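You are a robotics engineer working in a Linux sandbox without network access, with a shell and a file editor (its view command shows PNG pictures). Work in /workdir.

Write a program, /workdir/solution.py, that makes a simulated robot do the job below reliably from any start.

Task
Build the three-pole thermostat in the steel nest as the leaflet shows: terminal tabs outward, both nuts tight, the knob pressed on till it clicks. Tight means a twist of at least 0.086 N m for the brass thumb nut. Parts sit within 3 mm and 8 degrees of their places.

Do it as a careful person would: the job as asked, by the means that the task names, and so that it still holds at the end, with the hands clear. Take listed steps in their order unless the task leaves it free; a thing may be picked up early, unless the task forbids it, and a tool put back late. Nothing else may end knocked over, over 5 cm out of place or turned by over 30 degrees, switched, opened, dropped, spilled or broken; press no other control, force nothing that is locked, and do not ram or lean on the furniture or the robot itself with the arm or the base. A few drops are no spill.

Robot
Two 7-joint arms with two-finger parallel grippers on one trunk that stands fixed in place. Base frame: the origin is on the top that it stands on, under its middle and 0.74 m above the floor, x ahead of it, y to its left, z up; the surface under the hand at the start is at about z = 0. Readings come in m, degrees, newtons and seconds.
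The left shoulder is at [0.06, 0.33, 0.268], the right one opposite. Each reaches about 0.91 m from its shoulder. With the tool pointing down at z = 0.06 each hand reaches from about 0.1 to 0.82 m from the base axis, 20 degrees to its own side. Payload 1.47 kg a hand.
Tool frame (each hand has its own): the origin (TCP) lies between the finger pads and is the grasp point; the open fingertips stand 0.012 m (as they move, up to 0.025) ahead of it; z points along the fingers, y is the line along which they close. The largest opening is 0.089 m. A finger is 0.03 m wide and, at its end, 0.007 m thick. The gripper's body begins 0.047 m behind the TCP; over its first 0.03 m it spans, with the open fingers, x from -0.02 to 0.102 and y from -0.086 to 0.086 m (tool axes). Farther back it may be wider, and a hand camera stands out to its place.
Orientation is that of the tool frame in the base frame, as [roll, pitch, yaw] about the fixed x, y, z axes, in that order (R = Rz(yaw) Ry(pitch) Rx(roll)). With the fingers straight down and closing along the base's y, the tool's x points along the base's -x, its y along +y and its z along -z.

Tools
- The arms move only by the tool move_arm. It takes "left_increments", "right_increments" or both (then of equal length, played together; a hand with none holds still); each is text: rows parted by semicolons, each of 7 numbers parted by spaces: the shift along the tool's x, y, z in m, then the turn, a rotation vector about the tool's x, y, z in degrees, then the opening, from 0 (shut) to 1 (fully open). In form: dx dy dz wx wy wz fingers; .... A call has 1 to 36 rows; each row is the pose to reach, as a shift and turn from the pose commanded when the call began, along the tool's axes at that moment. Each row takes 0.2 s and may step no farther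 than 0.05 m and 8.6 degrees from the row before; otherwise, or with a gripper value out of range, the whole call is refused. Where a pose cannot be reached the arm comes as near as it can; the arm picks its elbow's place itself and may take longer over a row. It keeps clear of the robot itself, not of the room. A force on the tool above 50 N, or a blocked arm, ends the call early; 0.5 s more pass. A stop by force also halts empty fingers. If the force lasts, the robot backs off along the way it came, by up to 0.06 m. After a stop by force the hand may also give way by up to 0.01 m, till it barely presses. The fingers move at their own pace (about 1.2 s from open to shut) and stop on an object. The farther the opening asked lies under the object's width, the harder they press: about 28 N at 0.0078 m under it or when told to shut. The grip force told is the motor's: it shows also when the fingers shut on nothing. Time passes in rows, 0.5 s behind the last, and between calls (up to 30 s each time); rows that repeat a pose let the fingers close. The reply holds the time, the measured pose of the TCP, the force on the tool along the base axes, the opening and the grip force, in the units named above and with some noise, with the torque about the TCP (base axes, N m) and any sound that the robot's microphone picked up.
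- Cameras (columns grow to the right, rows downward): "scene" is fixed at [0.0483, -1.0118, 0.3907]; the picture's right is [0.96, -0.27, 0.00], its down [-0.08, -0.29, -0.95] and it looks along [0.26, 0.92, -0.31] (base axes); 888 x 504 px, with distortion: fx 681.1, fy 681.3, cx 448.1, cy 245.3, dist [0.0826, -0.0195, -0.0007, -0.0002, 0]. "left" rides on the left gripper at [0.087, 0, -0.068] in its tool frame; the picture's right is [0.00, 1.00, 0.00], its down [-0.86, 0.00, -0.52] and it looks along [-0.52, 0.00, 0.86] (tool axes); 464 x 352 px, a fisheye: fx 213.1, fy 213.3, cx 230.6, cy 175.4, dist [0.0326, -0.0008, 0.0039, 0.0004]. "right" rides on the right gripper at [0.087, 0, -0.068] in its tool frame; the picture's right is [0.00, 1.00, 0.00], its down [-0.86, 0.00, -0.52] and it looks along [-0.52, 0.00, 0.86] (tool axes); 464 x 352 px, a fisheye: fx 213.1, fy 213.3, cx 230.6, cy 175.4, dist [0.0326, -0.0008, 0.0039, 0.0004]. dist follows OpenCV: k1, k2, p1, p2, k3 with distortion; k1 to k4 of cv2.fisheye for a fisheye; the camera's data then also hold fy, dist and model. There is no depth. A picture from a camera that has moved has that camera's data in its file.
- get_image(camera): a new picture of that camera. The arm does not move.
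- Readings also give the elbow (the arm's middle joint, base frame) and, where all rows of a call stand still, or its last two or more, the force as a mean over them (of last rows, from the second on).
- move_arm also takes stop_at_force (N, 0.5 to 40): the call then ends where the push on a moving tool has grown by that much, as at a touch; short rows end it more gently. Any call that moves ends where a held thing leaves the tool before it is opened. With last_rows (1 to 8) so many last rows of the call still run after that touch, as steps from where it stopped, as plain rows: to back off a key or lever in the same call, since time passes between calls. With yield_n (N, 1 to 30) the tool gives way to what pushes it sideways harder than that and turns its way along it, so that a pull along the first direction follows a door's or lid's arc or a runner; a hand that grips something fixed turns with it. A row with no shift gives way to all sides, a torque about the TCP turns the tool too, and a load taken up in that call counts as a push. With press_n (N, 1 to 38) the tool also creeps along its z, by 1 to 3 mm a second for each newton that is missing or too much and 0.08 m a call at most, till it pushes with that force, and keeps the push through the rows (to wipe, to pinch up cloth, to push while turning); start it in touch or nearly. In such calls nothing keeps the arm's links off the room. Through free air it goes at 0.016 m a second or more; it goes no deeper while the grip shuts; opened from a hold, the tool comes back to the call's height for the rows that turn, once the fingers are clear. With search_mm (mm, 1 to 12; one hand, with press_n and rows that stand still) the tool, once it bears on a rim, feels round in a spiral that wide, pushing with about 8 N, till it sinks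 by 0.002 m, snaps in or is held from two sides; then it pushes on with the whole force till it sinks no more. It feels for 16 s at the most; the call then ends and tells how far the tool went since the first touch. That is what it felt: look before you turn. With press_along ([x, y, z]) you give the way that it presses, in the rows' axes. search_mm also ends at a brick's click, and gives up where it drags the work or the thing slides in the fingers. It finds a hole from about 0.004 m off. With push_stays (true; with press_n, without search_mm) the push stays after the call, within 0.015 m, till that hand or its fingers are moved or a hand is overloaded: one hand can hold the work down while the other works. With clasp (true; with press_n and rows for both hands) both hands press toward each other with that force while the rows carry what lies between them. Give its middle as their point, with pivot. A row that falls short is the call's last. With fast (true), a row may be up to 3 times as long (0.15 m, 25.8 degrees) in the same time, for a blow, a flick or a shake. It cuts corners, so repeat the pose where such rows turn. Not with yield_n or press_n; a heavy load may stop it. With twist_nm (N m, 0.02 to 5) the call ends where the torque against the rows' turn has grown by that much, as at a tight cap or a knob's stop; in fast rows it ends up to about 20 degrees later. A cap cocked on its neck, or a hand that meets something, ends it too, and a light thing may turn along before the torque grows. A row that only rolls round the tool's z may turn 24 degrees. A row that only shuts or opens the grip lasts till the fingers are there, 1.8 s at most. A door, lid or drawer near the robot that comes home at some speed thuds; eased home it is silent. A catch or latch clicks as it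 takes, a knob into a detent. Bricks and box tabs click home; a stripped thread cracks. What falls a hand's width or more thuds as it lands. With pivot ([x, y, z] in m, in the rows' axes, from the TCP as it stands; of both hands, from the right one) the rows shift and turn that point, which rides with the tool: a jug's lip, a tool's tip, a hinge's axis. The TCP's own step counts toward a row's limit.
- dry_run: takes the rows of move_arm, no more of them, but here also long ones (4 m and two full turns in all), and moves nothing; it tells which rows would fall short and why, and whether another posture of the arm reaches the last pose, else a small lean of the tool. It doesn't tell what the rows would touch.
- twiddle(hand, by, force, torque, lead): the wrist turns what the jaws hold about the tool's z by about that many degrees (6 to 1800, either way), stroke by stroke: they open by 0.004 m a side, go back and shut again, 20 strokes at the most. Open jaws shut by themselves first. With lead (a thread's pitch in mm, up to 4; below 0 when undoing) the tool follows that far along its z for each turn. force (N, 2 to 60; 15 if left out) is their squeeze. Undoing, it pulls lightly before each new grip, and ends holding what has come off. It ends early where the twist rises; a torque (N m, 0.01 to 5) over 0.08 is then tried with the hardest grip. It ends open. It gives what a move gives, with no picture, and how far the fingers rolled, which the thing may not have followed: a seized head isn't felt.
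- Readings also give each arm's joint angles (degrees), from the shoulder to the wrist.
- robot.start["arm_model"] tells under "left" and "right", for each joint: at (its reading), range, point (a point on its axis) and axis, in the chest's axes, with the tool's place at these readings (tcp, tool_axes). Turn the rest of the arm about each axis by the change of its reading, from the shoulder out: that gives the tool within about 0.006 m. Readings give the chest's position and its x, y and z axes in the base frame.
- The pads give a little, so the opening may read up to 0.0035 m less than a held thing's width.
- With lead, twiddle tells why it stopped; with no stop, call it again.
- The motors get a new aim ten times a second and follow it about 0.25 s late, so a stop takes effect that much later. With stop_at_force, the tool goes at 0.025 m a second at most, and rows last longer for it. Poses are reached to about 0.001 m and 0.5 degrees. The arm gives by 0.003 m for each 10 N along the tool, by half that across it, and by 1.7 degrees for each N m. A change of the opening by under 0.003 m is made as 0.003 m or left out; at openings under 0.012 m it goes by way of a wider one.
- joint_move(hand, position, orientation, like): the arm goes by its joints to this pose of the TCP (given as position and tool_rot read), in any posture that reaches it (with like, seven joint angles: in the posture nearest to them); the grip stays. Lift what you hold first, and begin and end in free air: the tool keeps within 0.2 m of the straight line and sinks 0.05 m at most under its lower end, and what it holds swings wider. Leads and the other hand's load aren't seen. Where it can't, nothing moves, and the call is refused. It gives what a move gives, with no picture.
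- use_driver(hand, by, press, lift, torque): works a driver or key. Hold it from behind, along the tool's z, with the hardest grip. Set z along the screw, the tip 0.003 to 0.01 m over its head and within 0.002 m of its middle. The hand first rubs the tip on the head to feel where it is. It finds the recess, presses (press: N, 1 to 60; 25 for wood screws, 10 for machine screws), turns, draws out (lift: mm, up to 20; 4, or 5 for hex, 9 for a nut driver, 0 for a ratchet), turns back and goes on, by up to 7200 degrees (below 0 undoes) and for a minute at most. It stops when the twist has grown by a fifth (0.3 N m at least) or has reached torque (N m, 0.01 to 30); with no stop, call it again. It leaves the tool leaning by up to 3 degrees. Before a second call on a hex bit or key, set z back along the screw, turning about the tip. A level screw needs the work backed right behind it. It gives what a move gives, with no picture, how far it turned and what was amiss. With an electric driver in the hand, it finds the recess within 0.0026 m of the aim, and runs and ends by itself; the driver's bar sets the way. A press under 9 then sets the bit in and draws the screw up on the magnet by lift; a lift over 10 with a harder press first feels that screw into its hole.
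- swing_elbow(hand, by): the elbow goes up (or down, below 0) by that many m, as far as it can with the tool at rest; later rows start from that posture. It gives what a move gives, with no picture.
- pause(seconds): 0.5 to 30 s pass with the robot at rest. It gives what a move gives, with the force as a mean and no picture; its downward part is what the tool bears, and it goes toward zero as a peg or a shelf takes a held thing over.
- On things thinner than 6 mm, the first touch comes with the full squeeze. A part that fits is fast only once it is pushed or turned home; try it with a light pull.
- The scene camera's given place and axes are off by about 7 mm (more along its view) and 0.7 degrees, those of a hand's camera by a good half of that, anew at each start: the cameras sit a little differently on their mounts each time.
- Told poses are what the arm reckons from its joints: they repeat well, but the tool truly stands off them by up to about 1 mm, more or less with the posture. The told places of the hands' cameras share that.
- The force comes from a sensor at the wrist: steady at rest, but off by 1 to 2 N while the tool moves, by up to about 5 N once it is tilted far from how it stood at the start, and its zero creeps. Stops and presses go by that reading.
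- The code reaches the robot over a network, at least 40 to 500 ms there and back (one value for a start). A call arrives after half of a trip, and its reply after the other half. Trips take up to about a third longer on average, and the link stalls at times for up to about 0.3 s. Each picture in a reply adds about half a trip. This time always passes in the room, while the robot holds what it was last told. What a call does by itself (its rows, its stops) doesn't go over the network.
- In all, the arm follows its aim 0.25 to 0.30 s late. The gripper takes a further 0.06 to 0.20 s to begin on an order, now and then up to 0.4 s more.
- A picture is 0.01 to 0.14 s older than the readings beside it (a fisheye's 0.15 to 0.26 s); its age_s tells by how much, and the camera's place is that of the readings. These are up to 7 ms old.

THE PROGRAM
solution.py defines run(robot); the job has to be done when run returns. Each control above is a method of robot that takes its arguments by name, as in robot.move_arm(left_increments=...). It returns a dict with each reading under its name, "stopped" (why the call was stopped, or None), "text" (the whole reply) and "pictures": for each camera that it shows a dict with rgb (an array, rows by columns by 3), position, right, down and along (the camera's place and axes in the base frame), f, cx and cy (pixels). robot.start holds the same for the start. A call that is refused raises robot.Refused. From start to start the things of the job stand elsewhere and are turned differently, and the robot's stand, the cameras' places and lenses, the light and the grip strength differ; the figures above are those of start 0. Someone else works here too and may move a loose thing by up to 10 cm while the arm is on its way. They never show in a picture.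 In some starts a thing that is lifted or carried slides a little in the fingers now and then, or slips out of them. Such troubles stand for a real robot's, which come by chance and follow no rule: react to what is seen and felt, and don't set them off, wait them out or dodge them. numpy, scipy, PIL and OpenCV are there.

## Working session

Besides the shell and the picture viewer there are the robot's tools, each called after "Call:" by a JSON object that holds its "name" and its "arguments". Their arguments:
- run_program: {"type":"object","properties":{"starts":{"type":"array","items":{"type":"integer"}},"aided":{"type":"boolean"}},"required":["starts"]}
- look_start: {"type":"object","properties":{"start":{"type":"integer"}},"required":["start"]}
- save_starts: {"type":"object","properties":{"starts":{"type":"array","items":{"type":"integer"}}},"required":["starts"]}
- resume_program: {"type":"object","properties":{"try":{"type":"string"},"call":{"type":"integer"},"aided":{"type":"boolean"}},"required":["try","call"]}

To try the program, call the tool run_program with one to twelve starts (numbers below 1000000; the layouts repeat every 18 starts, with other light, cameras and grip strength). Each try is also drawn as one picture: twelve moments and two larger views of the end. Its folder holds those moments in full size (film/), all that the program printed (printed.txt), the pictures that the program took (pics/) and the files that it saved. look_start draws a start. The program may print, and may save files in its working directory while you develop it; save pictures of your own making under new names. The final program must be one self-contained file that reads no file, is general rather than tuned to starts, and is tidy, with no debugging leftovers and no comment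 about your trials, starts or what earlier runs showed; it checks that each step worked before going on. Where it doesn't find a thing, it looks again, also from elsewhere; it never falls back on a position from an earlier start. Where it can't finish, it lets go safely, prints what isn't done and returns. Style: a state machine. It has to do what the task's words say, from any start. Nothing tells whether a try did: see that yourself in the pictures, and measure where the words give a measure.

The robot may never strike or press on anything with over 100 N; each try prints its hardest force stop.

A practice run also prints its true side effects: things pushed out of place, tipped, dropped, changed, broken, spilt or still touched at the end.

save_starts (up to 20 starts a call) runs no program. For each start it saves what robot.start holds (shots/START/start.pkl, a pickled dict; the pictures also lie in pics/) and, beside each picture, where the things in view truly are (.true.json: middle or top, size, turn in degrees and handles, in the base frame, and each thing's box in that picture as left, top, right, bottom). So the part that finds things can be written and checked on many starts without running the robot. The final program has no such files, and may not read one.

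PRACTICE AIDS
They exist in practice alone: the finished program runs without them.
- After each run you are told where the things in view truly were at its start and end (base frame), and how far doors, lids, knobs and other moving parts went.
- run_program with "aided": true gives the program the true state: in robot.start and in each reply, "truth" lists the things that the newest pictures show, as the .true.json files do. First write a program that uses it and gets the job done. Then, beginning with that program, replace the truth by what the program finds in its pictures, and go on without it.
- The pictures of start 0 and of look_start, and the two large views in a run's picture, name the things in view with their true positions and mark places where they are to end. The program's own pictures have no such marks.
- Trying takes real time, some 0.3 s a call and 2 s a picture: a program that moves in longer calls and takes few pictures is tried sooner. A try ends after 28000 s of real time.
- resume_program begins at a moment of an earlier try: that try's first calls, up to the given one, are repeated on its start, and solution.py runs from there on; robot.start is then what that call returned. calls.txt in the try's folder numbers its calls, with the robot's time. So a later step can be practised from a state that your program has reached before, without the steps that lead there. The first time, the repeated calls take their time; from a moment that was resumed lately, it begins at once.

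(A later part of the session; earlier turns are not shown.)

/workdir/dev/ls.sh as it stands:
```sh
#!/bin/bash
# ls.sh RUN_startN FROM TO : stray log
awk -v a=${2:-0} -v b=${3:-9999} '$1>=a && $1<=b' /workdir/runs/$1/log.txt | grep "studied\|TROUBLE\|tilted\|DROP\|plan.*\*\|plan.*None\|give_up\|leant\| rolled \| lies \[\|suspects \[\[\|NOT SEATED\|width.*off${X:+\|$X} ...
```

Call:
{"name": "run_program", "arguments": {"starts": [238,240,241,242,243,244,245,246,247,291,293,253]}}

```text
start 238: the program ran to its end; ended at 1837 s after 817 calls; force stops 0; side effects: none; picture: runs/045_start238/film.png
truly, at the start (base frame, m): ceramic switch body middle [0.5, 0.165, 0.036], turned -30.0 degrees; brass terminal middle [0.318, 0.08, 0.013], turned -110.0 degrees; brass terminal middle [0.305, 0.037, 0.013], turned -105.0 degrees; brass terminal middle [0.293, -0.005, 0.013], turned -100.0 degrees; brass terminal middle [0.362, 0.067, 0.013], turned -110.0 degrees; brass terminal middle [0.35, 0.025, 0.013], turned -105.0 degrees; brass terminal middle [0.337, -0.018, 0.013], turned -100.0 degrees; contact bridge middle [0.484, -0.022, 0.02], turned -80.0 degrees; contact bridge middle [0.489, -0.066, 0.02], turned -84.0 degrees; contact bridge middle [0.494, -0.11, 0.02], turned -88.0 degrees; pusher yoke middle [0.466, -0.432, 0.005], turned -156.0 degrees; sensor capsule middle [0.405, -0.316, 0.008], turned 103.0 degrees; spindle bracket middle [0.233, -0.218, 0.016], turned 103.0 degrees; brass thumb nut middle [0.218, -0.341, 0.005], turned -149.0 degrees; dial knob middle [0.517, -0.241, 0.01], turned -172.0 degrees; terminal tray middle [0.328, 0.031, 0.007], turned -106.0 degrees
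truly, at the end (base frame, m): ceramic switch body middle [0.38, -0.2, 0.048], turned -90.0 degrees; brass terminal middle [0.356, -0.201, 0.029], turned -89.0 degrees; brass terminal middle [0.403, -0.219, 0.029], turned 90.0 degrees; brass terminal middle [0.356, -0.181, 0.029], turned -90.0 degrees; brass terminal middle [0.356, -0.22, 0.029], turned -90.0 degrees; contact bridge middle [0.38, -0.201, 0.036], turned -90.0 degrees; contact bridge middle [0.38, -0.219, 0.035], turned -90.0 degrees; contact bridge middle [0.38, -0.181, 0.035], turned -91.0 degrees; pusher yoke middle [0.38, -0.201, 0.055], turned -90.0 degrees; sensor capsule middle [0.382, -0.201, 0.064], turned -91.0 degrees; spindle bracket middle [0.171, -0.144, 0.011], turned -33.0 degrees; brass thumb nut middle [0.656, -0.473, 0.005], turned 172.0 degrees; brass thumb nut middle [0.218, -0.341, 0.005], turned -149.0 degrees; dial knob middle [0.517, -0.241, 0.01], turned -172.0 degrees
carry: stopped in row 9 (left hand): the held thing left the tool; the commanded pose is now the measured one
carry: stopped in row 5 (left hand): the held thing left the tool; the commanded pose is now the measured one
Not done: bracket, nut 1, nut 2, knob

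start 240: the program ran to its end; ended at 1151 s after 460 calls; force stops 0; side effects: none; picture: runs/045_start240/film.png
truly, at the start (base frame, m): ceramic switch body middle [0.474, -0.125, 0.036], turned 63.0 degrees; brass terminal middle [0.227, 0.11, 0.013], turned -131.0 degrees; brass terminal middle [0.2, 0.075, 0.013], turned -126.0 degrees; brass terminal middle [0.174, 0.039, 0.013], turned -121.0 degrees; brass terminal middle [0.264, 0.083, 0.013], turned -131.0 degrees; brass terminal middle [0.237, 0.047, 0.013], turned -126.0 degrees; brass terminal middle [0.21, 0.012, 0.013], turned -121.0 degrees; contact bridge middle [0.4, 0.075, 0.02], turned -65.0 degrees; contact bridge middle [0.416, 0.034, 0.02], turned -69.0 degrees; contact bridge middle [0.432, -0.007, 0.02], turned -73.0 degrees; pusher yoke middle [0.527, -0.571, 0.005], turned 1.0 degrees; sensor capsule middle [0.503, -0.392, 0.008], turned -79.0 degrees; spindle bracket middle [0.173, -0.442, 0.016], turned 24.0 degrees; brass thumb nut middle [0.396, -0.264, 0.005], turned -45.0 degrees; brass thumb nut middle [0.293, -0.371, 0.005], turned -34.0 degrees; dial knob middle [0.34, -0.311, 0.01], turned 10.0 degrees
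truly, at the end (base frame, m): ceramic switch body middle [0.38, -0.15, 0.048], turned 90.0 degrees; brass terminal middle [0.356, -0.131, 0.029], turned -90.0 degrees; brass terminal middle [0.356, -0.15, 0.029], turned -90.0 degrees; brass terminal middle [0.404, -0.169, 0.029], turned 90.0 degrees; brass terminal middle [0.356, -0.169, 0.029], turned -90.0 degrees; contact bridge middle [0.38, -0.169, 0.035], turned -90.0 degrees; contact bridge middle [0.379, -0.131, 0.035], turned -90.0 degrees; contact bridge middle [0.38, -0.15, 0.036], turned -90.0 degrees; pusher yoke middle [0.38, -0.15, 0.055], turned 90.0 degrees; sensor capsule middle [0.382, -0.15, 0.064], turned -89.0 degrees; spindle bracket middle [0.379, -0.15, 0.084], turned 90.0 degrees; brass thumb nut middle [0.38, -0.185, 0.081], turned -7.0 degrees; brass thumb nut middle [0.38, -0.115, 0.081], turned -104.0 degrees; dial knob middle [0.379, -0.15, 0.097], turned -19.0 degrees
The thermostat is built.

start 241: the program ran to its end; ended at 991 s after 294 calls; force stops 0; side effects: none; picture: runs/045_start241/film.png
truly, at the start (base frame, m): ceramic switch body middle [0.269, 0.3, 0.036], turned -129.0 degrees; brass terminal middle [0.209, 0.113, 0.013], turned -94.0 degrees; brass terminal middle [0.209, 0.069, 0.013], turned -89.0 degrees; brass terminal middle [0.209, 0.024, 0.013], turned -84.0 degrees; brass terminal middle [0.255, 0.114, 0.013], turned -94.0 degrees; brass terminal middle [0.255, 0.069, 0.013], turned -89.0 degrees; brass terminal middle [0.255, 0.025, 0.013], turned -84.0 degrees; contact bridge middle [0.435, 0.144, 0.02], turned -112.0 degrees; contact bridge middle [0.416, 0.104, 0.02], turned -116.0 degrees; contact bridge middle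 [0.397, 0.064, 0.02], turned -120.0 degrees; pusher yoke middle [0.198, -0.129, 0.005], turned 25.0 degrees; sensor capsule middle [0.446, -0.113, 0.008], turned -22.0 degrees; spindle bracket middle [0.292, -0.257, 0.016], turned 87.0 degrees; brass thumb nut middle [0.305, -0.416, 0.005], turned 156.0 degrees; brass thumb nut middle [0.447, -0.429, 0.005], turned -69.0 degrees; dial knob middle [0.386, -0.277, 0.01], turned -109.0 degrees
truly, at the end (base frame, m): ceramic switch body middle [0.326, 0.006, 0.043], turned -102.0 degrees; brass terminal middle [0.209, 0.113, 0.013], turned -94.0 degrees; brass terminal middle [0.209, 0.069, 0.013], turned -89.0 degrees; brass terminal middle [0.209, 0.024, 0.013], turned -84.0 degrees; brass terminal middle [0.255, 0.113, 0.013], turned -94.0 degrees; brass terminal middle [0.255, 0.069, 0.013], turned -89.0 degrees; brass terminal middle [0.255, 0.024, 0.013], turned -84.0 degrees; contact bridge middle [0.436, 0.145, 0.02], turned -112.0 degrees; contact bridge middle [0.417, 0.105, 0.02], turned -116.0 degrees; contact bridge middle [0.403, 0.065, 0.02], turned -118.0 degrees; pusher yoke middle [0.198, -0.129, 0.005], turned 25.0 degrees; sensor capsule middle [0.446, -0.113, 0.008], turned -22.0 degrees; spindle bracket middle [0.292, -0.257, 0.016], turned 87.0 degrees; brass thumb nut middle [0.305, -0.416, 0.005], turned 156.0 degrees; brass thumb nut middle [0.447, -0.429, 0.005], turned -69.0 degrees; dial knob middle [0.386, -0.277, 0.01], turned -109.0 degrees
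carry: stopped in row 10 (right hand): the held thing left the tool; the commanded pose is now the measured one
Not done: switch body, terminal 1, terminal 2, terminal 3, terminal 4, terminal 5, terminal 6, bridge 1, bridge 2, bridge 3, yoke, capsule, bracket, nut 1, nut 2, knob

start 242: the program ran to its end; ended at 1294 s after 510 calls; force stops 0; side effects: none; picture: runs/045_start242/film.png
truly, at the start (base frame, m): ceramic switch body middle [0.251, 0.313, 0.036], turned 69.0 degrees; brass terminal middle [0.223, 0.186, 0.013], turned -94.0 degrees; brass terminal middle [0.223, 0.142, 0.013], turned -89.0 degrees; brass terminal middle [0.223, 0.098, 0.013], turned -84.0 degrees; brass terminal middle [0.269, 0.186, 0.013], turned -94.0 degrees; brass terminal middle [0.269, 0.142, 0.013], turned -89.0 degrees; brass terminal middle [0.269, 0.098, 0.013], turned -84.0 degrees; contact bridge middle [0.465, 0.111, 0.02], turned -97.0 degrees; contact bridge middle [0.457, 0.068, 0.02], turned -101.0 degrees; contact bridge middle [0.449, 0.025, 0.02], turned -105.0 degrees; pusher yoke middle [0.193, -0.062, 0.005], turned -11.0 degrees; sensor capsule middle [0.44, -0.123, 0.008], turned 165.0 degrees; spindle bracket middle [0.078, -0.126, 0.016], turned -127.0 degrees; brass thumb nut middle [0.381, -0.47, 0.005], turned -69.0 degrees; brass thumb nut middle [0.281, -0.355, 0.005], turned -170.0 degrees; dial knob middle [0.386, -0.304, 0.01], turned -157.0 degrees
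truly, at the end (base frame, m): ceramic switch body middle [0.33, -0.1, 0.048], turned 90.0 degrees; brass terminal middle [0.354, -0.1, 0.029], turned 89.0 degrees; brass terminal middle [0.306, -0.081, 0.029], turned -90.0 degrees; brass terminal middle [0.354, -0.081, 0.029], turned 90.0 degrees; brass terminal middle [0.306, -0.1, 0.029], turned -90.0 degrees; brass terminal middle [0.306, -0.119, 0.029], turned -90.0 degrees; contact bridge middle [0.33, -0.081, 0.035], turned -90.0 degrees; contact bridge middle [0.331, -0.119, 0.035], turned -90.0 degrees; contact bridge middle [0.33, -0.1, 0.036], turned -90.0 degrees; pusher yoke middle [0.33, -0.1, 0.055], turned -89.0 degrees; sensor capsule middle [0.332, -0.099, 0.064], turned -90.0 degrees; spindle bracket middle [0.33, -0.1, 0.084], turned -90.0 degrees; brass thumb nut middle [0.33, -0.135, 0.081], turned 42.0 degrees; brass thumb nut middle [0.33, -0.065, 0.081], turned 115.0 degrees; dial knob middle [0.33, -0.1, 0.097], turned -172.0 degrees
The thermostat is built.

start 243: the program ran to its end; ended at 1317 s after 499 calls; force stops 0; side effects: none; picture: runs/045_start243/film.png
truly, at the start (base frame, m): ceramic switch body middle [0.327, 0.418, 0.036], turned -55.0 degrees; brass terminal middle [0.261, 0.274, 0.013], turned -101.0 degrees; brass terminal middle [0.255, 0.23, 0.013], turned -96.0 degrees; brass terminal middle [0.25, 0.186, 0.013], turned -91.0 degrees; brass terminal middle [0.306, 0.268, 0.013], turned -101.0 degrees; brass terminal middle [0.301, 0.224, 0.013], turned -96.0 degrees; brass terminal middle [0.295, 0.18, 0.013], turned -91.0 degrees; contact bridge middle [0.582, 0.242, 0.02], turned -95.0 degrees; contact bridge middle [0.576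, 0.199, 0.02], turned -99.0 degrees; contact bridge middle [0.57, 0.155, 0.02], turned -103.0 degrees; pusher yoke middle [0.258, 0.014, 0.005], turned 126.0 degrees; sensor capsule middle [0.35, -0.15, 0.008], turned -137.0 degrees; spindle bracket middle [0.521, -0.143, 0.016], turned 34.0 degrees; brass thumb nut middle [0.254, -0.341, 0.005], turned -17.0 degrees; brass thumb nut middle [0.442, -0.271, 0.005], turned 130.0 degrees; dial knob middle [0.377, 0.092, 0.01], turned 179.0 degrees
truly, at the end (base frame, m): ceramic switch body middle [0.38, 0.0, 0.048], turned -90.0 degrees; brass terminal middle [0.404, 0.001, 0.029], turned 89.0 degrees; brass terminal middle [0.404, -0.019, 0.029], turned 90.0 degrees; brass terminal middle [0.356, -0.019, 0.029], turned -89.0 degrees; brass terminal middle [0.355, 0.0, 0.029], turned -90.0 degrees; brass terminal middle [0.355, 0.019, 0.029], turned -90.0 degrees; brass terminal middle [0.403, 0.02, 0.029], turned 90.0 degrees; contact bridge middle [0.38, -0.019, 0.035], turned -90.0 degrees; pusher yoke middle [0.379, 0.0, 0.055], turned 90.0 degrees; sensor capsule middle [0.381, 0.0, 0.064], turned -89.0 degrees; spindle bracket middle [0.38, 0.0, 0.084], turned 90.0 degrees; brass thumb nut middle [0.38, 0.035, 0.081], turned -124.0 degrees; brass thumb nut middle [0.38, -0.035, 0.081], turned 145.0 degrees; dial knob middle [0.38, 0.0, 0.097], turned 179.0 degrees; terminal tray middle [0.278, 0.227, 0.007], turned -97.0 degrees
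The thermostat is built.

start 244: the program ran to its end; ended at 1531 s after 549 calls; force stops 0; side effects: none; picture: runs/045_start244/film.png
truly, at the start (base frame, m): ceramic switch body middle [0.261, 0.398, 0.036], turned 5.0 degrees; brass terminal middle [0.187, 0.227, 0.013], turned -124.0 degrees; brass terminal middle [0.164, 0.189, 0.013], turned -119.0 degrees; brass terminal middle [0.142, 0.15, 0.013], turned -114.0 degrees; brass terminal middle [0.226, 0.204, 0.013], turned -124.0 degrees; brass terminal middle [0.204, 0.165, 0.013], turned -119.0 degrees; brass terminal middle [0.182, 0.127, 0.013], turned -114.0 degrees; contact bridge middle [0.406, 0.295, 0.02], turned -86.0 degrees; contact bridge middle [0.406, 0.251, 0.02], turned -90.0 degrees; contact bridge middle [0.407, 0.207, 0.02], turned -94.0 degrees; pusher yoke middle [0.411, 0.066, 0.005], turned 161.0 degrees; sensor capsule middle [0.346, -0.15, 0.008], turned -18.0 degrees; spindle bracket middle [0.267, -0.444, 0.016], turned 98.0 degrees; brass thumb nut middle [0.363, -0.259, 0.005], turned -142.0 degrees; brass thumb nut middle [0.447, -0.159, 0.005], turned -44.0 degrees; dial knob middle [0.214, -0.201, 0.01], turned 20.0 degrees
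truly, at the end (base frame, m): ceramic switch body middle [0.33, 0.0, 0.048], turned 90.0 degrees; brass terminal middle [0.306, 0.0, 0.029], turned -90.0 degrees; brass terminal middle [0.306, -0.019, 0.029], turned -90.0 degrees; brass terminal middle [0.305, 0.019, 0.029], turned -90.0 degrees; brass terminal middle [0.353, 0.02, 0.029], turned 90.0 degrees; contact bridge middle [0.329, 0.001, 0.036], turned -90.0 degrees; contact bridge middle [0.329, -0.018, 0.035], turned -90.0 degrees; contact bridge middle [0.329, 0.02, 0.035], turned -90.0 degrees; pusher yoke middle [0.329, 0.001, 0.055], turned 90.0 degrees; sensor capsule middle [0.332, 0.001, 0.064], turned -89.0 degrees; spindle bracket middle [0.33, 0.001, 0.084], turned 90.0 degrees; brass thumb nut middle [0.33, 0.035, 0.081], turned -21.0 degrees; brass thumb nut middle [0.33, -0.035, 0.081], turned -33.0 degrees; dial knob middle [0.33, 0.001, 0.097], turned 50.0 degrees; bridge tray middle [0.406, 0.251, 0.007], turned -89.0 degrees
The thermostat is built.

start 245: the program ran to its end; ended at 1691 s after 626 calls; force stops 0; side effects: none; picture: runs/045_start245/film.png
truly, at the start (base frame, m): ceramic switch body middle [0.271, 0.311, 0.036], turned 81.0 degrees; brass terminal middle [0.143, 0.109, 0.013], turned -86.0 degrees; brass terminal middle [0.149, 0.065, 0.013], turned -81.0 degrees; brass terminal middle [0.155, 0.021, 0.013], turned -76.0 degrees; brass terminal middle [0.188, 0.115, 0.013], turned -86.0 degrees; brass terminal middle [0.194, 0.071, 0.013], turned -81.0 degrees; brass terminal middle [0.2, 0.027, 0.013], turned -76.0 degrees; contact bridge middle [0.419, 0.173, 0.02], turned -113.0 degrees; contact bridge middle [0.4, 0.134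, 0.02], turned -117.0 degrees; contact bridge middle [0.38, 0.094, 0.02], turned -121.0 degrees; pusher yoke middle [0.162, -0.066, 0.005], turned -22.0 degrees; sensor capsule middle [0.483, -0.415, 0.008], turned -137.0 degrees; spindle bracket middle [0.431, -0.085, 0.016], turned -3.0 degrees; brass thumb nut middle [0.418, -0.163, 0.005], turned -73.0 degrees; brass thumb nut middle [0.154, -0.455, 0.005], turned 43.0 degrees; dial knob middle [0.235, -0.154, 0.01], turned 51.0 degrees
truly, at the end (base frame, m): ceramic switch body middle [0.33, -0.05, 0.048], turned 90.0 degrees; brass terminal middle [0.306, -0.049, 0.029], turned -90.0 degrees; brass terminal middle [0.306, -0.031, 0.029], turned -90.0 degrees; brass terminal middle [0.354, -0.068, 0.029], turned 90.0 degrees; brass terminal middle [0.354, -0.05, 0.029], turned 90.0 degrees; brass terminal middle [0.306, -0.068, 0.029], turned -90.0 degrees; contact bridge middle [0.33, -0.03, 0.035], turned 91.0 degrees; contact bridge middle [0.33, -0.049, 0.036], turned -89.0 degrees; contact bridge middle [0.33, -0.068, 0.035], turned -90.0 degrees; pusher yoke middle [0.33, -0.049, 0.055], turned -90.0 degrees; sensor capsule middle [0.331, -0.049, 0.064], turned -88.0 degrees; spindle bracket middle [0.33, -0.049, 0.084], turned 90.0 degrees; brass thumb nut middle [0.33, -0.085, 0.081], turned -74.0 degrees; brass thumb nut middle [0.33, -0.015, 0.081], turned 13.0 degrees; dial knob middle [0.33, -0.049, 0.097], turned 66.0 degrees
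The thermostat is built.

start 246: the program ran to its end; ended at 1271 s after 487 calls; force stops 0; side effects: none; picture: runs/045_start246/film.png
truly, at the start (base frame, m): ceramic switch body middle [0.472, 0.012, 0.036], turned 59.0 degrees; brass terminal middle [0.141, 0.13, 0.013], turned -93.0 degrees; brass terminal middle [0.142, 0.086, 0.013], turned -88.0 degrees; brass terminal middle [0.143, 0.041, 0.013], turned -83.0 degrees; brass terminal middle [0.187, 0.131, 0.013], turned -93.0 degrees; brass terminal middle [0.188, 0.087, 0.013], turned -88.0 degrees; brass terminal middle [0.189, 0.042, 0.013], turned -83.0 degrees; contact bridge middle [0.313, 0.258, 0.02], turned -67.0 degrees; contact bridge middle [0.328, 0.217, 0.02], turned -71.0 degrees; contact bridge middle [0.343, 0.176, 0.02], turned -75.0 degrees; pusher yoke middle [0.419, -0.237, 0.005], turned -173.0 degrees; sensor capsule middle [0.452, -0.126, 0.008], turned -87.0 degrees; spindle bracket middle [0.25, -0.301, 0.016], turned 156.0 degrees; brass thumb nut middle [0.299, -0.134, 0.005], turned 139.0 degrees; brass thumb nut middle [0.062, -0.155, 0.005], turned -123.0 degrees; dial knob middle [0.23, -0.216, 0.01], turned -100.0 degrees
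truly, at the end (base frame, m): ceramic switch body middle [0.33, -0.05, 0.048], turned 90.0 degrees; brass terminal middle [0.305, -0.049, 0.029], turned -90.0 degrees; brass terminal middle [0.306, -0.03, 0.029], turned -90.0 degrees; brass terminal middle [0.353, -0.049, 0.029], turned 90.0 degrees; brass terminal middle [0.354, -0.068, 0.029], turned 90.0 degrees; brass terminal middle [0.306, -0.068, 0.029], turned -91.0 degrees; contact bridge middle [0.329, -0.068, 0.035], turned -90.0 degrees; contact bridge middle [0.329, -0.03, 0.035], turned -90.0 degrees; contact bridge middle [0.33, -0.049, 0.036], turned -90.0 degrees; pusher yoke middle [0.33, -0.049, 0.055], turned -90.0 degrees; sensor capsule middle [0.331, -0.049, 0.064], turned -91.0 degrees; spindle bracket middle [0.33, -0.049, 0.084], turned -90.0 degrees; brass thumb nut middle [0.33, -0.085, 0.081], turned 131.0 degrees; brass thumb nut middle [0.33, -0.015, 0.081], turned -76.0 degrees; dial knob middle [0.33, -0.049, 0.097], turned 154.0 degrees
The thermostat is built.

start 247: the program ran to its end; ended at 1320 s after 536 calls; force stops 0; side effects: none; picture: runs/045_start247/film.png
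truly, at the start (base frame, m): ceramic switch body middle [0.629, 0.371, 0.036], turned 1.0 degrees; brass terminal middle [0.283, 0.254, 0.013], turned -130.0 degrees; brass terminal middle [0.257, 0.218, 0.013], turned -125.0 degrees; brass terminal middle [0.23, 0.183, 0.013], turned -120.0 degrees; brass terminal middle [0.32, 0.227, 0.013], turned -130.0 degrees; brass terminal middle [0.294, 0.191, 0.013], turned -125.0 degrees; brass terminal middle [0.267, 0.155, 0.013], turned -120.0 degrees; contact bridge middle [0.484, 0.283, 0.02], turned -101.0 degrees; contact bridge middle [0.473, 0.24, 0.02], turned -105.0 degrees; contact bridge middle [0.462, 0.198, 0.02], turned -109.0 degrees; pusher yoke middle [0.473, -0.222, 0.005], turned -137.0 degrees; sensor capsule middle [0.218, -0.186, 0.008], turned -57.0 degrees; spindle bracket middle [0.576, -0.277, 0.016], turned -48.0 degrees; brass thumb nut middle [0.54, -0.056, 0.005], turned 145.0 degrees; brass thumb nut middle [0.502, -0.116, 0.005], turned -151.0 degrees; dial knob middle [0.406, -0.364, 0.01], turned 176.0 degrees
truly, at the end (base frame, m): ceramic switch body middle [0.38, 0.05, 0.048], turned -90.0 degrees; brass terminal middle [0.357, 0.031, 0.029], turned -90.0 degrees; brass terminal middle [0.405, 0.031, 0.029], turned 90.0 degrees; brass terminal middle [0.404, 0.069, 0.029], turned 90.0 degrees; brass terminal middle [0.405, 0.05, 0.029], turned 90.0 degrees; brass terminal middle [0.356, 0.069, 0.029], turned -90.0 degrees; brass terminal middle [0.357, 0.05, 0.029], turned -90.0 degrees; contact bridge middle [0.381, 0.069, 0.035], turned -90.0 degrees; contact bridge middle [0.381, 0.032, 0.035], turned -89.0 degrees; contact bridge middle [0.38, 0.05, 0.036], turned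 -90.0 degrees; pusher yoke middle [0.381, 0.05, 0.055], turned -90.0 degrees; sensor capsule middle [0.383, 0.05, 0.064], turned -89.0 degrees; spindle bracket middle [0.381, 0.05, 0.084], turned 90.0 degrees; brass thumb nut middle [0.38, 0.085, 0.081], turned 58.0 degrees; brass thumb nut middle [0.38, 0.015, 0.081], turned -146.0 degrees; dial knob middle [0.381, 0.05, 0.097], turned -124.0 degrees
grasp: the fingers did not get hold of the terminal
The thermostat is built.

start 291: the program ran to its end; ended at 1387 s after 547 calls; force stops 0; side effects: none; picture: runs/045_start291/film.png
truly, at the start (base frame, m): ceramic switch body middle [0.839, -0.09, 0.036], turned 129.0 degrees; brass terminal middle [0.643, 0.054, 0.013], turned 166.0 degrees; brass terminal middle [0.6, 0.061, 0.013], turned 171.0 degrees; brass terminal middle [0.556, 0.069, 0.013], turned 176.0 degrees; brass terminal middle [0.635, 0.008, 0.013], turned 166.0 degrees; brass terminal middle [0.592, 0.016, 0.013], turned 171.0 degrees; brass terminal middle [0.548, 0.024, 0.013], turned 176.0 degrees; contact bridge middle [0.598, -0.128, 0.02], turned -147.0 degrees; contact bridge middle [0.56, -0.15, 0.02], turned -151.0 degrees; contact bridge middle [0.522, -0.172, 0.02], turned -155.0 degrees; pusher yoke middle [0.323, 0.164, 0.005], turned -68.0 degrees; sensor capsule middle [0.262, -0.113, 0.008], turned 92.0 degrees; spindle bracket middle [0.245, 0.0, 0.016], turned 6.0 degrees; brass thumb nut middle [0.135, 0.068, 0.005], turned 117.0 degrees; brass thumb nut middle [0.078, -0.217, 0.005], turned -53.0 degrees; dial knob middle [0.158, 0.237, 0.01], turned -149.0 degrees
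truly, at the end (base frame, m): ceramic switch body middle [0.399, -0.03, 0.048], turned 0.0 degrees; brass terminal middle [0.399, -0.005, 0.029], turned 180.0 degrees; brass terminal middle [0.381, -0.054, 0.029], turned 0.0 degrees; brass terminal middle [0.399, -0.054, 0.029], turned 0.0 degrees; brass terminal middle [0.418, -0.005, 0.029], turned 180.0 degrees; brass terminal middle [0.38, -0.006, 0.029], turned -179.0 degrees; brass terminal middle [0.419, -0.053, 0.029], turned 1.0 degrees; contact bridge middle [0.418, -0.029, 0.035], turned -180.0 degrees; contact bridge middle [0.38, -0.029, 0.035], turned -180.0 degrees; contact bridge middle [0.399, -0.03, 0.036], turned -180.0 degrees; pusher yoke middle [0.399, -0.029, 0.055], turned 0.0 degrees; sensor capsule middle [0.4, -0.031, 0.064], turned -179.0 degrees; spindle bracket middle [0.4, -0.03, 0.084], turned 0.0 degrees; brass thumb nut middle [0.364, -0.03, 0.081], turned 82.0 degrees; brass thumb nut middle [0.434, -0.03, 0.081], turned -128.0 degrees; dial knob middle [0.4, -0.03, 0.097], turned 106.0 degrees
The thermostat is built.

start 293: the program ran to its end; ended at 1237 s after 538 calls; force stops 0; side effects: none; picture: runs/045_start293/film.png
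truly, at the start (base frame, m): ceramic switch body middle [0.157, -0.187, 0.036], turned 30.0 degrees; brass terminal middle [0.267, -0.093, 0.013], turned 1.0 degrees; brass terminal middle [0.311, -0.089, 0.013], turned 6.0 degrees; brass terminal middle [0.356, -0.085, 0.013], turned 11.0 degrees; brass terminal middle [0.263, -0.047, 0.013], turned 1.0 degrees; brass terminal middle [0.307, -0.043, 0.013], turned 6.0 degrees; brass terminal middle [0.351, -0.039, 0.013], turned 11.0 degrees; contact bridge middle [0.249, 0.144, 0.02], turned 30.0 degrees; contact bridge middle [0.288, 0.165, 0.02], turned 26.0 degrees; contact bridge middle [0.327, 0.185, 0.02], turned 22.0 degrees; pusher yoke middle [0.455, 0.124, 0.005], turned 65.0 degrees; sensor capsule middle [0.54, -0.114, 0.008], turned -56.0 degrees; spindle bracket middle [0.79, 0.02, 0.016], turned 52.0 degrees; brass thumb nut middle [0.79, -0.087, 0.005], turned -128.0 degrees; brass thumb nut middle [0.599, 0.034, 0.005], turned -89.0 degrees; dial knob middle [0.697, -0.135, 0.01], turned -13.0 degrees
truly, at the end (base frame, m): ceramic switch body middle [0.499, 0.03, 0.048], turned 0.0 degrees; brass terminal middle [0.5, 0.006, 0.029], turned 0.0 degrees; brass terminal middle [0.48, 0.005, 0.029], turned 0.0 degrees; brass terminal middle [0.519, 0.006, 0.029], turned 0.0 degrees; contact bridge middle [0.481, 0.029, 0.035], turned 0.0 degrees; contact bridge middle [0.499, 0.029, 0.036], turned 0.0 degrees; contact bridge middle [0.518, 0.03, 0.035], turned 0.0 degrees; pusher yoke middle [0.499, 0.029, 0.055], turned 0.0 degrees; sensor capsule middle [0.499, 0.032, 0.064], turned 1.0 degrees; spindle bracket middle [0.5, 0.03, 0.084], turned 0.0 degrees; brass thumb nut middle [0.464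, 0.03, 0.081], turned -141.0 degrees; brass thumb nut middle [0.534, 0.03, 0.081], turned -147.0 degrees; dial knob middle [0.5, 0.03, 0.097], turned 15.0 degrees; bridge tray middle [0.288, 0.165, 0.007], turned 27.0 degrees; leaflet middle [0.618, 0.298, 0.133], turned 1.0 degrees
The thermostat is built.

start 253: the program ran to its end; ended at 1334 s after 509 calls; force stops 0; side effects: none; picture: runs/045_start253/film.png
truly, at the start (base frame, m): ceramic switch body middle [0.42, 0.32, 0.036], turned 54.0 degrees; brass terminal middle [0.183, 0.194, 0.013], turned -78.0 degrees; brass terminal middle [0.195, 0.151, 0.013], turned -73.0 degrees; brass terminal middle [0.207, 0.108, 0.013], turned -68.0 degrees; brass terminal middle [0.227, 0.206, 0.013], turned -78.0 degrees; brass terminal middle [0.239, 0.163, 0.013], turned -73.0 degrees; brass terminal middle [0.251, 0.121, 0.013], turned -68.0 degrees; contact bridge middle [0.384, 0.157, 0.02], turned -75.0 degrees; contact bridge middle [0.394, 0.114, 0.02], turned -79.0 degrees; contact bridge middle [0.403, 0.071, 0.02], turned -83.0 degrees; pusher yoke middle [0.387, -0.336, 0.005], turned -133.0 degrees; sensor capsule middle [0.159, -0.082, 0.008], turned -39.0 degrees; spindle bracket middle [0.38, -0.23, 0.016], turned 155.0 degrees; brass thumb nut middle [0.264, -0.116, 0.005], turned 66.0 degrees; brass thumb nut middle [0.182, -0.259, 0.005], turned 15.0 degrees; dial knob middle [0.353, -0.135, 0.01], turned -6.0 degrees
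truly, at the end (base frame, m): ceramic switch body middle [0.33, -0.05, 0.048], turned -90.0 degrees; brass terminal middle [0.306, -0.05, 0.029], turned -90.0 degrees; brass terminal middle [0.306, -0.069, 0.029], turned -90.0 degrees; brass terminal middle [0.353, -0.031, 0.029], turned 90.0 degrees; brass terminal middle [0.353, -0.05, 0.029], turned 90.0 degrees; brass terminal middle [0.353, -0.069, 0.029], turned 90.0 degrees; brass terminal middle [0.305, -0.032, 0.029], turned -90.0 degrees; contact bridge middle [0.33, -0.069, 0.035], turned -90.0 degrees; pusher yoke middle [0.33, -0.051, 0.055], turned -90.0 degrees; sensor capsule middle [0.332, -0.051, 0.064], turned -90.0 degrees; spindle bracket middle [0.329, -0.051, 0.084], turned -90.0 degrees; brass thumb nut middle [0.33, -0.085, 0.081], turned 132.0 degrees; brass thumb nut middle [0.33, -0.015, 0.081], turned 29.0 degrees; dial knob middle [0.329, -0.051, 0.097], turned -7.0 degrees
The thermostat is built.
```

```bash
cd /workdir/dev; X="route\|== recover\|== give\|stopped" ./ls.sh 045_start241 0 9999 | grep -v "route" | head -60
```

```text
38 plan right body(266,301,51|0.95) (8.5, 32, 35.0, 0.0) 22.50 cost 81.64 None [246.76 257.31 0. 0. -0. 6.25] leans 0.00 0.00
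61 width 54.00 tool off [0.07 0.08 0.03 0.2 0. 0.02]
64 ~ move_arm {} z 100.9 F [0.2, 0.0, 0.3] w 14.0 ['LEFT TOOL
64 TROUBLE LEFT TOOL
64 == recover switch body
76 suspects [[337.0, 22.0, -1.0]]
86 studied [337.21 21.51 -1. ] 3 ('body(344,43,102|0.97)', 15.0, ([342.68, 40.47, 22.36]))
86 plan right body*(344,43,102|0.97) None 0 cost 6.17 None [329.87 67.26 12.04 4.26 -16.84 100.85] leans -0.00 -0.00
88 lies [-0.39 -0.27 0. -0. 0. -0.12] 0.94 471
89 ~ move_arm {'stop_at_force': 3} z 113.8 F [0.6, -0.3, 0.2] w 0.0 ["stopped in row 11 (right hand): the force on the tool changed by as much as was asked; the comm
99 studied [328.68 64.72 0. ] 3 ('body(343,42,102|0.97)', 15.0, ([341.53, 39.68, 22. ]))
99 plan right body*(343,42,102|0.97) None 0 cost 5.70 None [328.69 66.41 11.66 4.03 -16.55 101.84] leans 0.00 0.00
101 lies [ 0.37 -0.23 0. -0. -0. 0.01] 0.99 561
102 ~ move_arm {'stop_at_force': 3} z 113.3 F [0.8, -0.4, 0.9] w 0.0 ["stopped in row 11 (right hand): the force on the tool changed by as much as was asked; the com
112 studied [327.53 63.93 0. ] 3 ('body(334,40,88|0.98)', 14.0, ([332.86, 37.55, 20.82]))
112 plan right body*(334,40,88|0.98) None 0 cost 7.58 None [319.96 64.06 10.43 5.11 -14.14 87.77] leans 0.00 0.00
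114 lies [-0.34 -0.21 0. -0. 0. 0.12] 0.95 502
115 ~ move_arm {'stop_at_force': 3} z 113.0 F [0.6, -0.2, 1.2] w 0.0 ["stopped in row 10 (right hand): the force on the tool changed by as much as was asked; the com
125 studied [318.86 61.8 0. ] 3 ('body(332,40,80|0.93)', 14.0, ([330.84, 37.54, 20.44]))
125 plan right body*(332,40,80|0.93) None 0 cost 4.31 None [317.9 64.08 10.05 6.3 -13.42 79.52] leans -0.00 -0.00
127 lies [ 0.23 0.02 0. -0. -0. 0.05] 0.99 557
128 ~ move_arm {'stop_at_force': 3} z 113.0 F [0.7, -0.4, 1.2] w 0.0 ["stopped in row 10 (right hand): the force on the tool changed by as much as was asked; the com
138 studied [316.84 61.79 0. ] 3 ('body(331,39,83|0.98)', 13.0, ([329.47, 37.17, 20.37]))
138 plan right body*(331,39,83|0.98) None 0 cost 6.84 None [330.52 11.41 9.97 5.75 -13.44 82.68] leans -0.00 -0.00
140 lies [-0.39 0.22 0. -0. 0. 0.18] 0.97 515
141 ~ move_arm {'stop_at_force': 3} z 112.6 F [0.4, 0.1, 1.4] w 0.0 ["stopped in row 11 (right hand): the force on the tool changed by as much as was asked; the comm
151 studied [329.47 9.17 0. ] 3 ('body(329,31,81|0.95)', 12.0, ([327.66, 29.32, 19.06]))
151 plan right body*(329,31,81|0.95) None 0 cost 5.42 None [328.61 3.31 8.59 5.27 -11.78 80.43] leans 0.00 0.00
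153 lies [ 0.52 -0.34 0. -0. 0. 0.09] 0.99 553
154 ~ move_arm {'stop_at_force': 3} z 111.1 F [0.5, -0.4, 1.6] w 0.0 ["stopped in row 11 (right hand): the force on the tool changed by as much as was asked; the com
164 studied [327.66 1.32 0. ] 3 ('body(328,28,81|0.96)', 11.0, ([327.36, 25.98, 18.76]))
164 plan right body*(328,28,81|0.96) None 0 cost 6.57 None [328.23 -0.12 8.27 5.18 -11.13 80.37] leans -0.00 -0.00
166 lies [-0.31 -0.51 0. -0. -0. -0.1 ] 0.95 517
167 ~ move_arm {'stop_at_force': 3} z 110.5 F [0.5, -0.1, 1.3] w 0.0 ["stopped in row 10 (right hand): the force on the tool changed by as much as was asked; the com
177 studied [327.36 -2.02 0. ] 3 ('body(328,23,80|0.97)', 11.0, ([327.22, 21.64, 18.19]))
177 plan right body*(328,23,80|0.97) None 0 cost 8.44 None [328.11 -4.59 7.69 4.57 -10.7 80.12] leans -0.00 -0.00
179 lies [ 0.33 -0.12 0. -0. 0. 0.01] 0.98 548
180 ~ move_arm {'stop_at_force': 3} z 110.0 F [0.5, -0.7, 1.6] w 0.0 ["stopped in row 10 (right hand): the force on the tool changed by as much as was asked; the com
190 studied [327.22 -6.36 0. ] 3 ('body(327,14,80|0.95)', 10.0, ([325.75, 12.51, 17.24]))
190 plan right body*(327,14,80|0.95) None 0 cost 6.14 None [340.51 -10.12 6.69 4.44 -9.45 79.32] leans 0.00 0.00
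192 lies [-0.63 -0.05 0. -0. -0. 0.17] 0.95 469
193 ~ move_arm {'stop_at_force': 3} z 108.9 F [1.1, -0.4, 1.2] w 0.0 ["stopped in row 10 (right hand): the force on the tool changed by as much as was asked; the com
203 studied [339.75 -11.73 0. ] 3 ('body(328,12,78|0.97)', 11.0, ([327.18, 10.28, 17.11]))
203 plan right body*(328,12,78|0.97) None 0 cost 6.37 None [327.62 -15.81 6.6 7.03 -8.97 77.99] leans 0.00 0.00
205 lies [ 0.68 -0.39 0. -0. 0. 0.15] 0.98 530
206 ~ move_arm {'stop_at_force': 3} z 108.9 F [0.7, 0.1, 1.3] w 0.0 ["stopped in row 10 (right hand): the force on the tool changed by as much as was asked; the comm
216 studied [327.18 -17.72 0. ] 3 ('body(328,12,78|0.96)', 11.0, ([327.28, 10.13, 17.05]))
216 plan right body*(328,12,78|0.96) None 0 cost 5.77 None [327.69 -15.93 6.54 7.21 -9. 78.01] leans 0.00 0.00
218 lies [-0.4 -0.03 0. -0. -0. 0.08] 0.94 475
219 ~ move_arm {'stop_at_force': 3} z 109.0 F [0.7, -0.2, 0.7] w 0.0 ["stopped in row 10 (right hand): the force on the tool changed by as much as was asked; the com
229 studied [327.28 -17.87 0. ] 3 ('body(328,12,78|0.96)', 11.0, ([327.11, 10.36, 17.05]))
229 plan right body*(328,12,78|0.96) None 0 cost 6.46 None [327.55 -15.74 6.53 7. -8.97 77.65] leans -0.00 -0.00
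231 lies [ 0.75 -0.34 0. -0. 0. 0.06] 0.99 536
232 ~ move_arm {'stop_at_force': 3} z 109.0 F [0.5, 0.3, 1.0] w 0.0 ["stopped in row 10 (right hand): the force on the tool changed by as much as was asked; the comm
242 studied [327.11 -17.64 0. ] 3 ('body(327,12,78|0.95)', 11.0, ([326.71, 10.15, 17.05]))
242 plan right body*(327,12,78|0.95) None 0 cost 5.73 None [327.09 -15.91 6.54 7.38 -8.82 77.92] leans -0.00 -0.00
244 lies [-0.28 -0.21 0. -0. -0. 0.16] 0.96 482
245 ~ move_arm {'stop_at_force': 3} z 108.8 F [0.5, 0.0, 1.4] w 0.0 ["stopped in row 10 (right hand): the force on the tool changed by as much as was asked; the comm
255 studied [326.71 -17.85 0. ] 3 ('body(327,12,78|0.97)', 10.0, ([326.93, 10.19, 16.96]))
255 plan right body*(327,12,78|0.97) None 0 cost 6.46 None [327.36 -15.93 6.44 6.91 -8.86 77.91] leans -0.00 -0.00
```

```bash
cd /workdir/dev; grep -n "bracket" ../runs/045_start238/log.txt | head -3; X="plan .*brac\|shown\|== give" ./ls.sh 045_start238 380 9999 | head -90
```

```text
435: 358  635.4 == choose bracket
437: 358  635.4 == approach bracket
447: 372  666.0 == approach bracket
380 width 6.00 tool off [-0.62 0.02 -0.37 0. 0. 0.11]
386 plan left brac(186,-121,104|1.00) (40, 2, 0.0, -0.0) 54 cost 21.30 180 [ 380.39 -200.44 68.03 -0.01 -0.01 90.11] leans 0.00 0.00
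390 shown brac(186,-121,103|0.91) (0.87, 0.99, 229)
394 width 40.00 tool off [-0.03 0.19 0.05 0.1 -0.1 -0.23]
396 TROUBLE LEFT TOOL
400 suspects [[317.0, -165.0, -1.0]]
414 studied [ 316.87 -165.36 -1. ] 3 ('brac(309,-170,101|0.91)', 127.0, ([ 314.8 , -168.97, 16.14]))
414 plan left brac*(309,-170,101|0.91) (86.0, 0, 0.0, 0.0) 88.90 cost 219.04 None [ 190.25 -114.26 19.56 79.77 -24.39 -27.96] leans 10.00 55.00
418 lies [ 0.29 -0.23 -0. 0. -0. 0.07] 0.91 153
422 width 85.90 tool off [-0.14 0.22 -0.45 -0.01 -0.1 0.06]
440 studied [ 185.97 -120.59 0. ] 3 ('brac(175,-136,-34|0.87)', 127.0, ([ 171.6 , -141.47, 16.36]))
440 plan left brac*(175,-136,-34|0.87) (86.0, 0, 0.0, 0.0) 88.90 cost 199.65 None [ 190.25 -114.19 19.71 84.11 -25.58 -26.95] leans 20.00 60.00
444 lies [-0.06 0.07 0. 0. -0. -0.19] 0.86 156
448 width 85.90 tool off [-0.05 0.07 0.37 -0.07 0.1 0.18]
465 studied [ 185.97 -120.59 0. ] 3 ('brac(177,-134,-34|0.87)', 127.0, ([ 173.97, -138.91, 16.25]))
465 plan left brac*(177,-134,-34|0.87) (86.0, 0, 0.0, 0.0) 88.90 cost 197.69 None [ 190.22 -114.18 19.71 83.97 -25.28 -26.89] leans 20.00 60.00
469 lies [ 0.14 0.06 0. 0. -0. -0.01] 0.86 156
473 width 85.90 tool off [-0.06 -0.66 -0.18 0.01 0. -0.04]
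490 studied [ 185.97 -120.59 0. ] 3 ('brac(178,-134,-34|0.87)', 127.0, ([ 174.34, -139.24, 16.57]))
490 plan left brac*(178,-134,-34|0.87) (86.0, 0, 0.0, 0.0) 88.90 cost 198.62 None [ 190.23 -114.18 19.69 84.07 -25.4 -26.93] leans 20.00 60.00
494 lies [-0.02 -0.06 -0. -0. 0. 0.01] 0.86 156
498 width 85.90 tool off [-0.1 -0.43 -0.49 0.01 -0. -0.03]
515 studied [ 185.97 -120.59 0. ] 3 ('brac(177,-134,-34|0.87)', 127.0, ([ 173.74, -139.47, 16.27]))
515 plan left brac*(177,-134,-34|0.87) (86.0, 0, 0.0, 0.0) 88.90 cost 199.51 None [ 190.24 -114.19 19.76 84.19 -25.44 -27.04] leans 20.00 60.00
519 lies [ 0.12 -0.34 -0. -0. 0. -0.02] 0.87 159
523 width 85.90 tool off [ 0.58 -0.03 -0.23 0.09 -0.1 0.02]
540 studied [ 185.97 -120.59 0. ] 3 ('brac(178,-134,-34|0.88)', 127.0, ([ 174.23, -139.07, 16.1 ]))
540 plan left brac*(178,-134,-34|0.88) (86.0, 0, 0.0, 0.0) 88.90 cost 200.12 None [ 190.24 -114.18 19.73 84.29 -25.45 -26.95] leans 20.00 60.00
544 lies [-0.06 0.07 -0. -0. 0. -0.05] 0.83 151
548 width 85.90 tool off [ 0.06 0.03 -0.08 0.02 -0. -0.07]
566 studied [ 185.97 -120.59 0. ] 3 ('brac(177,-133,-33|0.88)', 127.0, ([ 173.96, -138.62, 16.2 ]))
566 plan left brac*(177,-133,-33|0.88) (86.0, 0, 0.0, 0.0) 88.90 cost 199.49 None [ 190.21 -114.17 19.71 84.19 -25.33 -26.66] leans 20.00 60.00
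570 lies [ 0.19 0.04 0. 0. -0. -0.04] 0.86 157
574 width 85.90 tool off [ 0.33 -0.11 -0.3 0.24 -0.1 -0.12]
592 studied [ 185.97 -120.59 0. ] 3 ('brac(178,-134,-34|0.88)', 127.0, ([ 174.81, -138.67, 16.09]))
592 plan left brac*(178,-134,-34|0.88) (86.0, 0, 0.0, 0.0) 88.90 cost 199.94 None [ 190.24 -114.19 19.71 84.25 -25.53 -26.98] leans 20.00 60.00
596 lies [ 0.01 -0.01 -0. -0. 0. 0.15] 0.87 158
600 width 85.90 tool off [-0.18 -0.01 -0.5 -0.01 0.1 0.02]
618 studied [ 185.97 -120.59 0. ] 3 ('brac(178,-134,-34|0.87)', 127.0, ([ 174.15, -139.18, 16.23]))
618 plan left brac*(178,-134,-34|0.87) (86.0, 0, 0.0, 0.0) 88.90 cost 199.08 None [ 190.26 -114.2 19.67 84.07 -25.59 -27.06] leans 20.00 60.00
622 lies [ 0.24 0.01 0. 0. -0. 0.16] 0.87 158
626 width 85.90 tool off [-0.06 0.1 0.12 -0.1 0.3 -0.01]
644 studied [ 185.97 -120.59 0. ] 3 ('brac(178,-133,-34|0.87)', 127.0, ([ 174.66, -138.46, 16.33]))
644 plan left brac*(178,-133,-34|0.87) (86.0, 0, 0.0, 0.0) 88.90 cost 198.50 None [ 190.26 -114.2 19.71 84.03 -25.58 -27.14] leans 20.00 60.00
648 lies [-0.19 -0.15 -0. -0. 0. -0.16] 0.84 152
652 width 85.90 tool off [-0.4 -0.09 -0.43 -0.12 -0. 0.07]
669 studied [ 185.97 -120.59 0. ] 3 ('brac(178,-135,-34|0.86)', 127.0, ([ 174.37, -139.81, 16.13]))
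669 plan left brac*(178,-135,-34|0.86) (86.0, 0, 0.0, 0.0) 88.90 cost 199.93 None [ 190.23 -114.18 19.71 84.24 -25.43 -26.89] leans 20.00 60.00
673 lies [ 0.12 0.23 0. 0. -0. 0.11] 0.86 158
677 width 85.90 tool off [ 0.35 -0.48 -0.04 -0.1 0.1 0.01]
678 TROUBLE LEFT TOOL
682 suspects [[176.0, -137.0, -1.0]]
694 studied [ 176.12 -137.16 -1. ] 3 ('brac(177,-135,-33|0.85)', 127.0, ([ 174.07, -140.19, 16.71]))
694 plan left brac*(177,-135,-33|0.85) (86.0, 0, 0.0, 0.0) 88.90 cost 186.13 None [ 190.13 -114.18 19.7 79.75 -23.83 -26.89] leans 20.00 65.00
696 lies [ 0.2 -0.21 -0. -0. 0. -0.43] 0.87 156
700 width 85.90 tool off [-0.1 -0.13 -0.22 0.02 -0. 0.22]
718 studied [ 185.97 -120.59 0. ] 3 ('brac(175,-137,-33|0.88)', 127.0, ([ 171.88, -142.42, 16.13]))
718 plan left brac*(175,-137,-33|0.88) (86.0, 0, 0.0, 0.0) 88.90 cost 200.16 None [ 190.16 -114.14 19.67 84.29 -24.98 -26.38] leans 20.00 60.00
722 lies [ 0.16 0. 0. -0. 0. -0.16] 0.82 149
726 width 85.90 tool off [ 0.33 0.33 -0.27 -0.04 0.1 -0.17]
744 studied [ 185.97 -120.59 0. ] 3 ('brac(178,-133,-33|0.88)', 127.0, ([ 174.8 , -138.56, 16.46]))
744 plan left brac*(178,-133,-33|0.88) (86.0, 0, 0.0, 0.0) 88.90 cost 198.37 None [ 190.17 -114.14 19.7 84.14 -24.97 -26.49] leans 20.00 60.00
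748 lies [ 0.04 -0.29 0. 0. -0. 0.12] 0.86 157
752 width 85.90 tool off [ 0.02 0.1 -0.35 -0.12 -0.2 0.05]
769 studied [ 185.97 -120.59 0. ] 3 ('brac(178,-134,-33|0.88)', 127.0, ([ 174.28, -138.8 , 16.29]))
769 plan left brac*(178,-134,-33|0.88) (86.0, 0, 0.0, 0.0) 88.90 cost 198.82 None [ 190.16 -114.14 19.68 84.2 -24.95 -26.41] leans 20.00 60.00
773 lies [-0.36 -0.12 -0. -0. 0. -0.19] 0.83 151
777 width 85.90 tool off [ 0.08 -0.28 -0.72 0.2 -0. 0. ]
794 studied [ 185.97 -120.59 0. ] 3 ('brac(178,-133,-33|0.88)', 127.0, ([ 174.59, -138.47, 16.2 ]))
794 plan left brac*(178,-133,-33|0.88) (86.0, 0, 0.0, 0.0) 88.90 cost 199.64 None [ 190.14 -114.12 19.68 84.34 -24.88 -26.24] leans 20.00 60.00
798 lies [-0.05 -0.05 -0. -0. 0. -0.25] 0.84 152
802 width 85.90 tool off [ 0.53 -0.11 0.09 -0.02 -0.1 -0.21]
809 == give_up bracket
```

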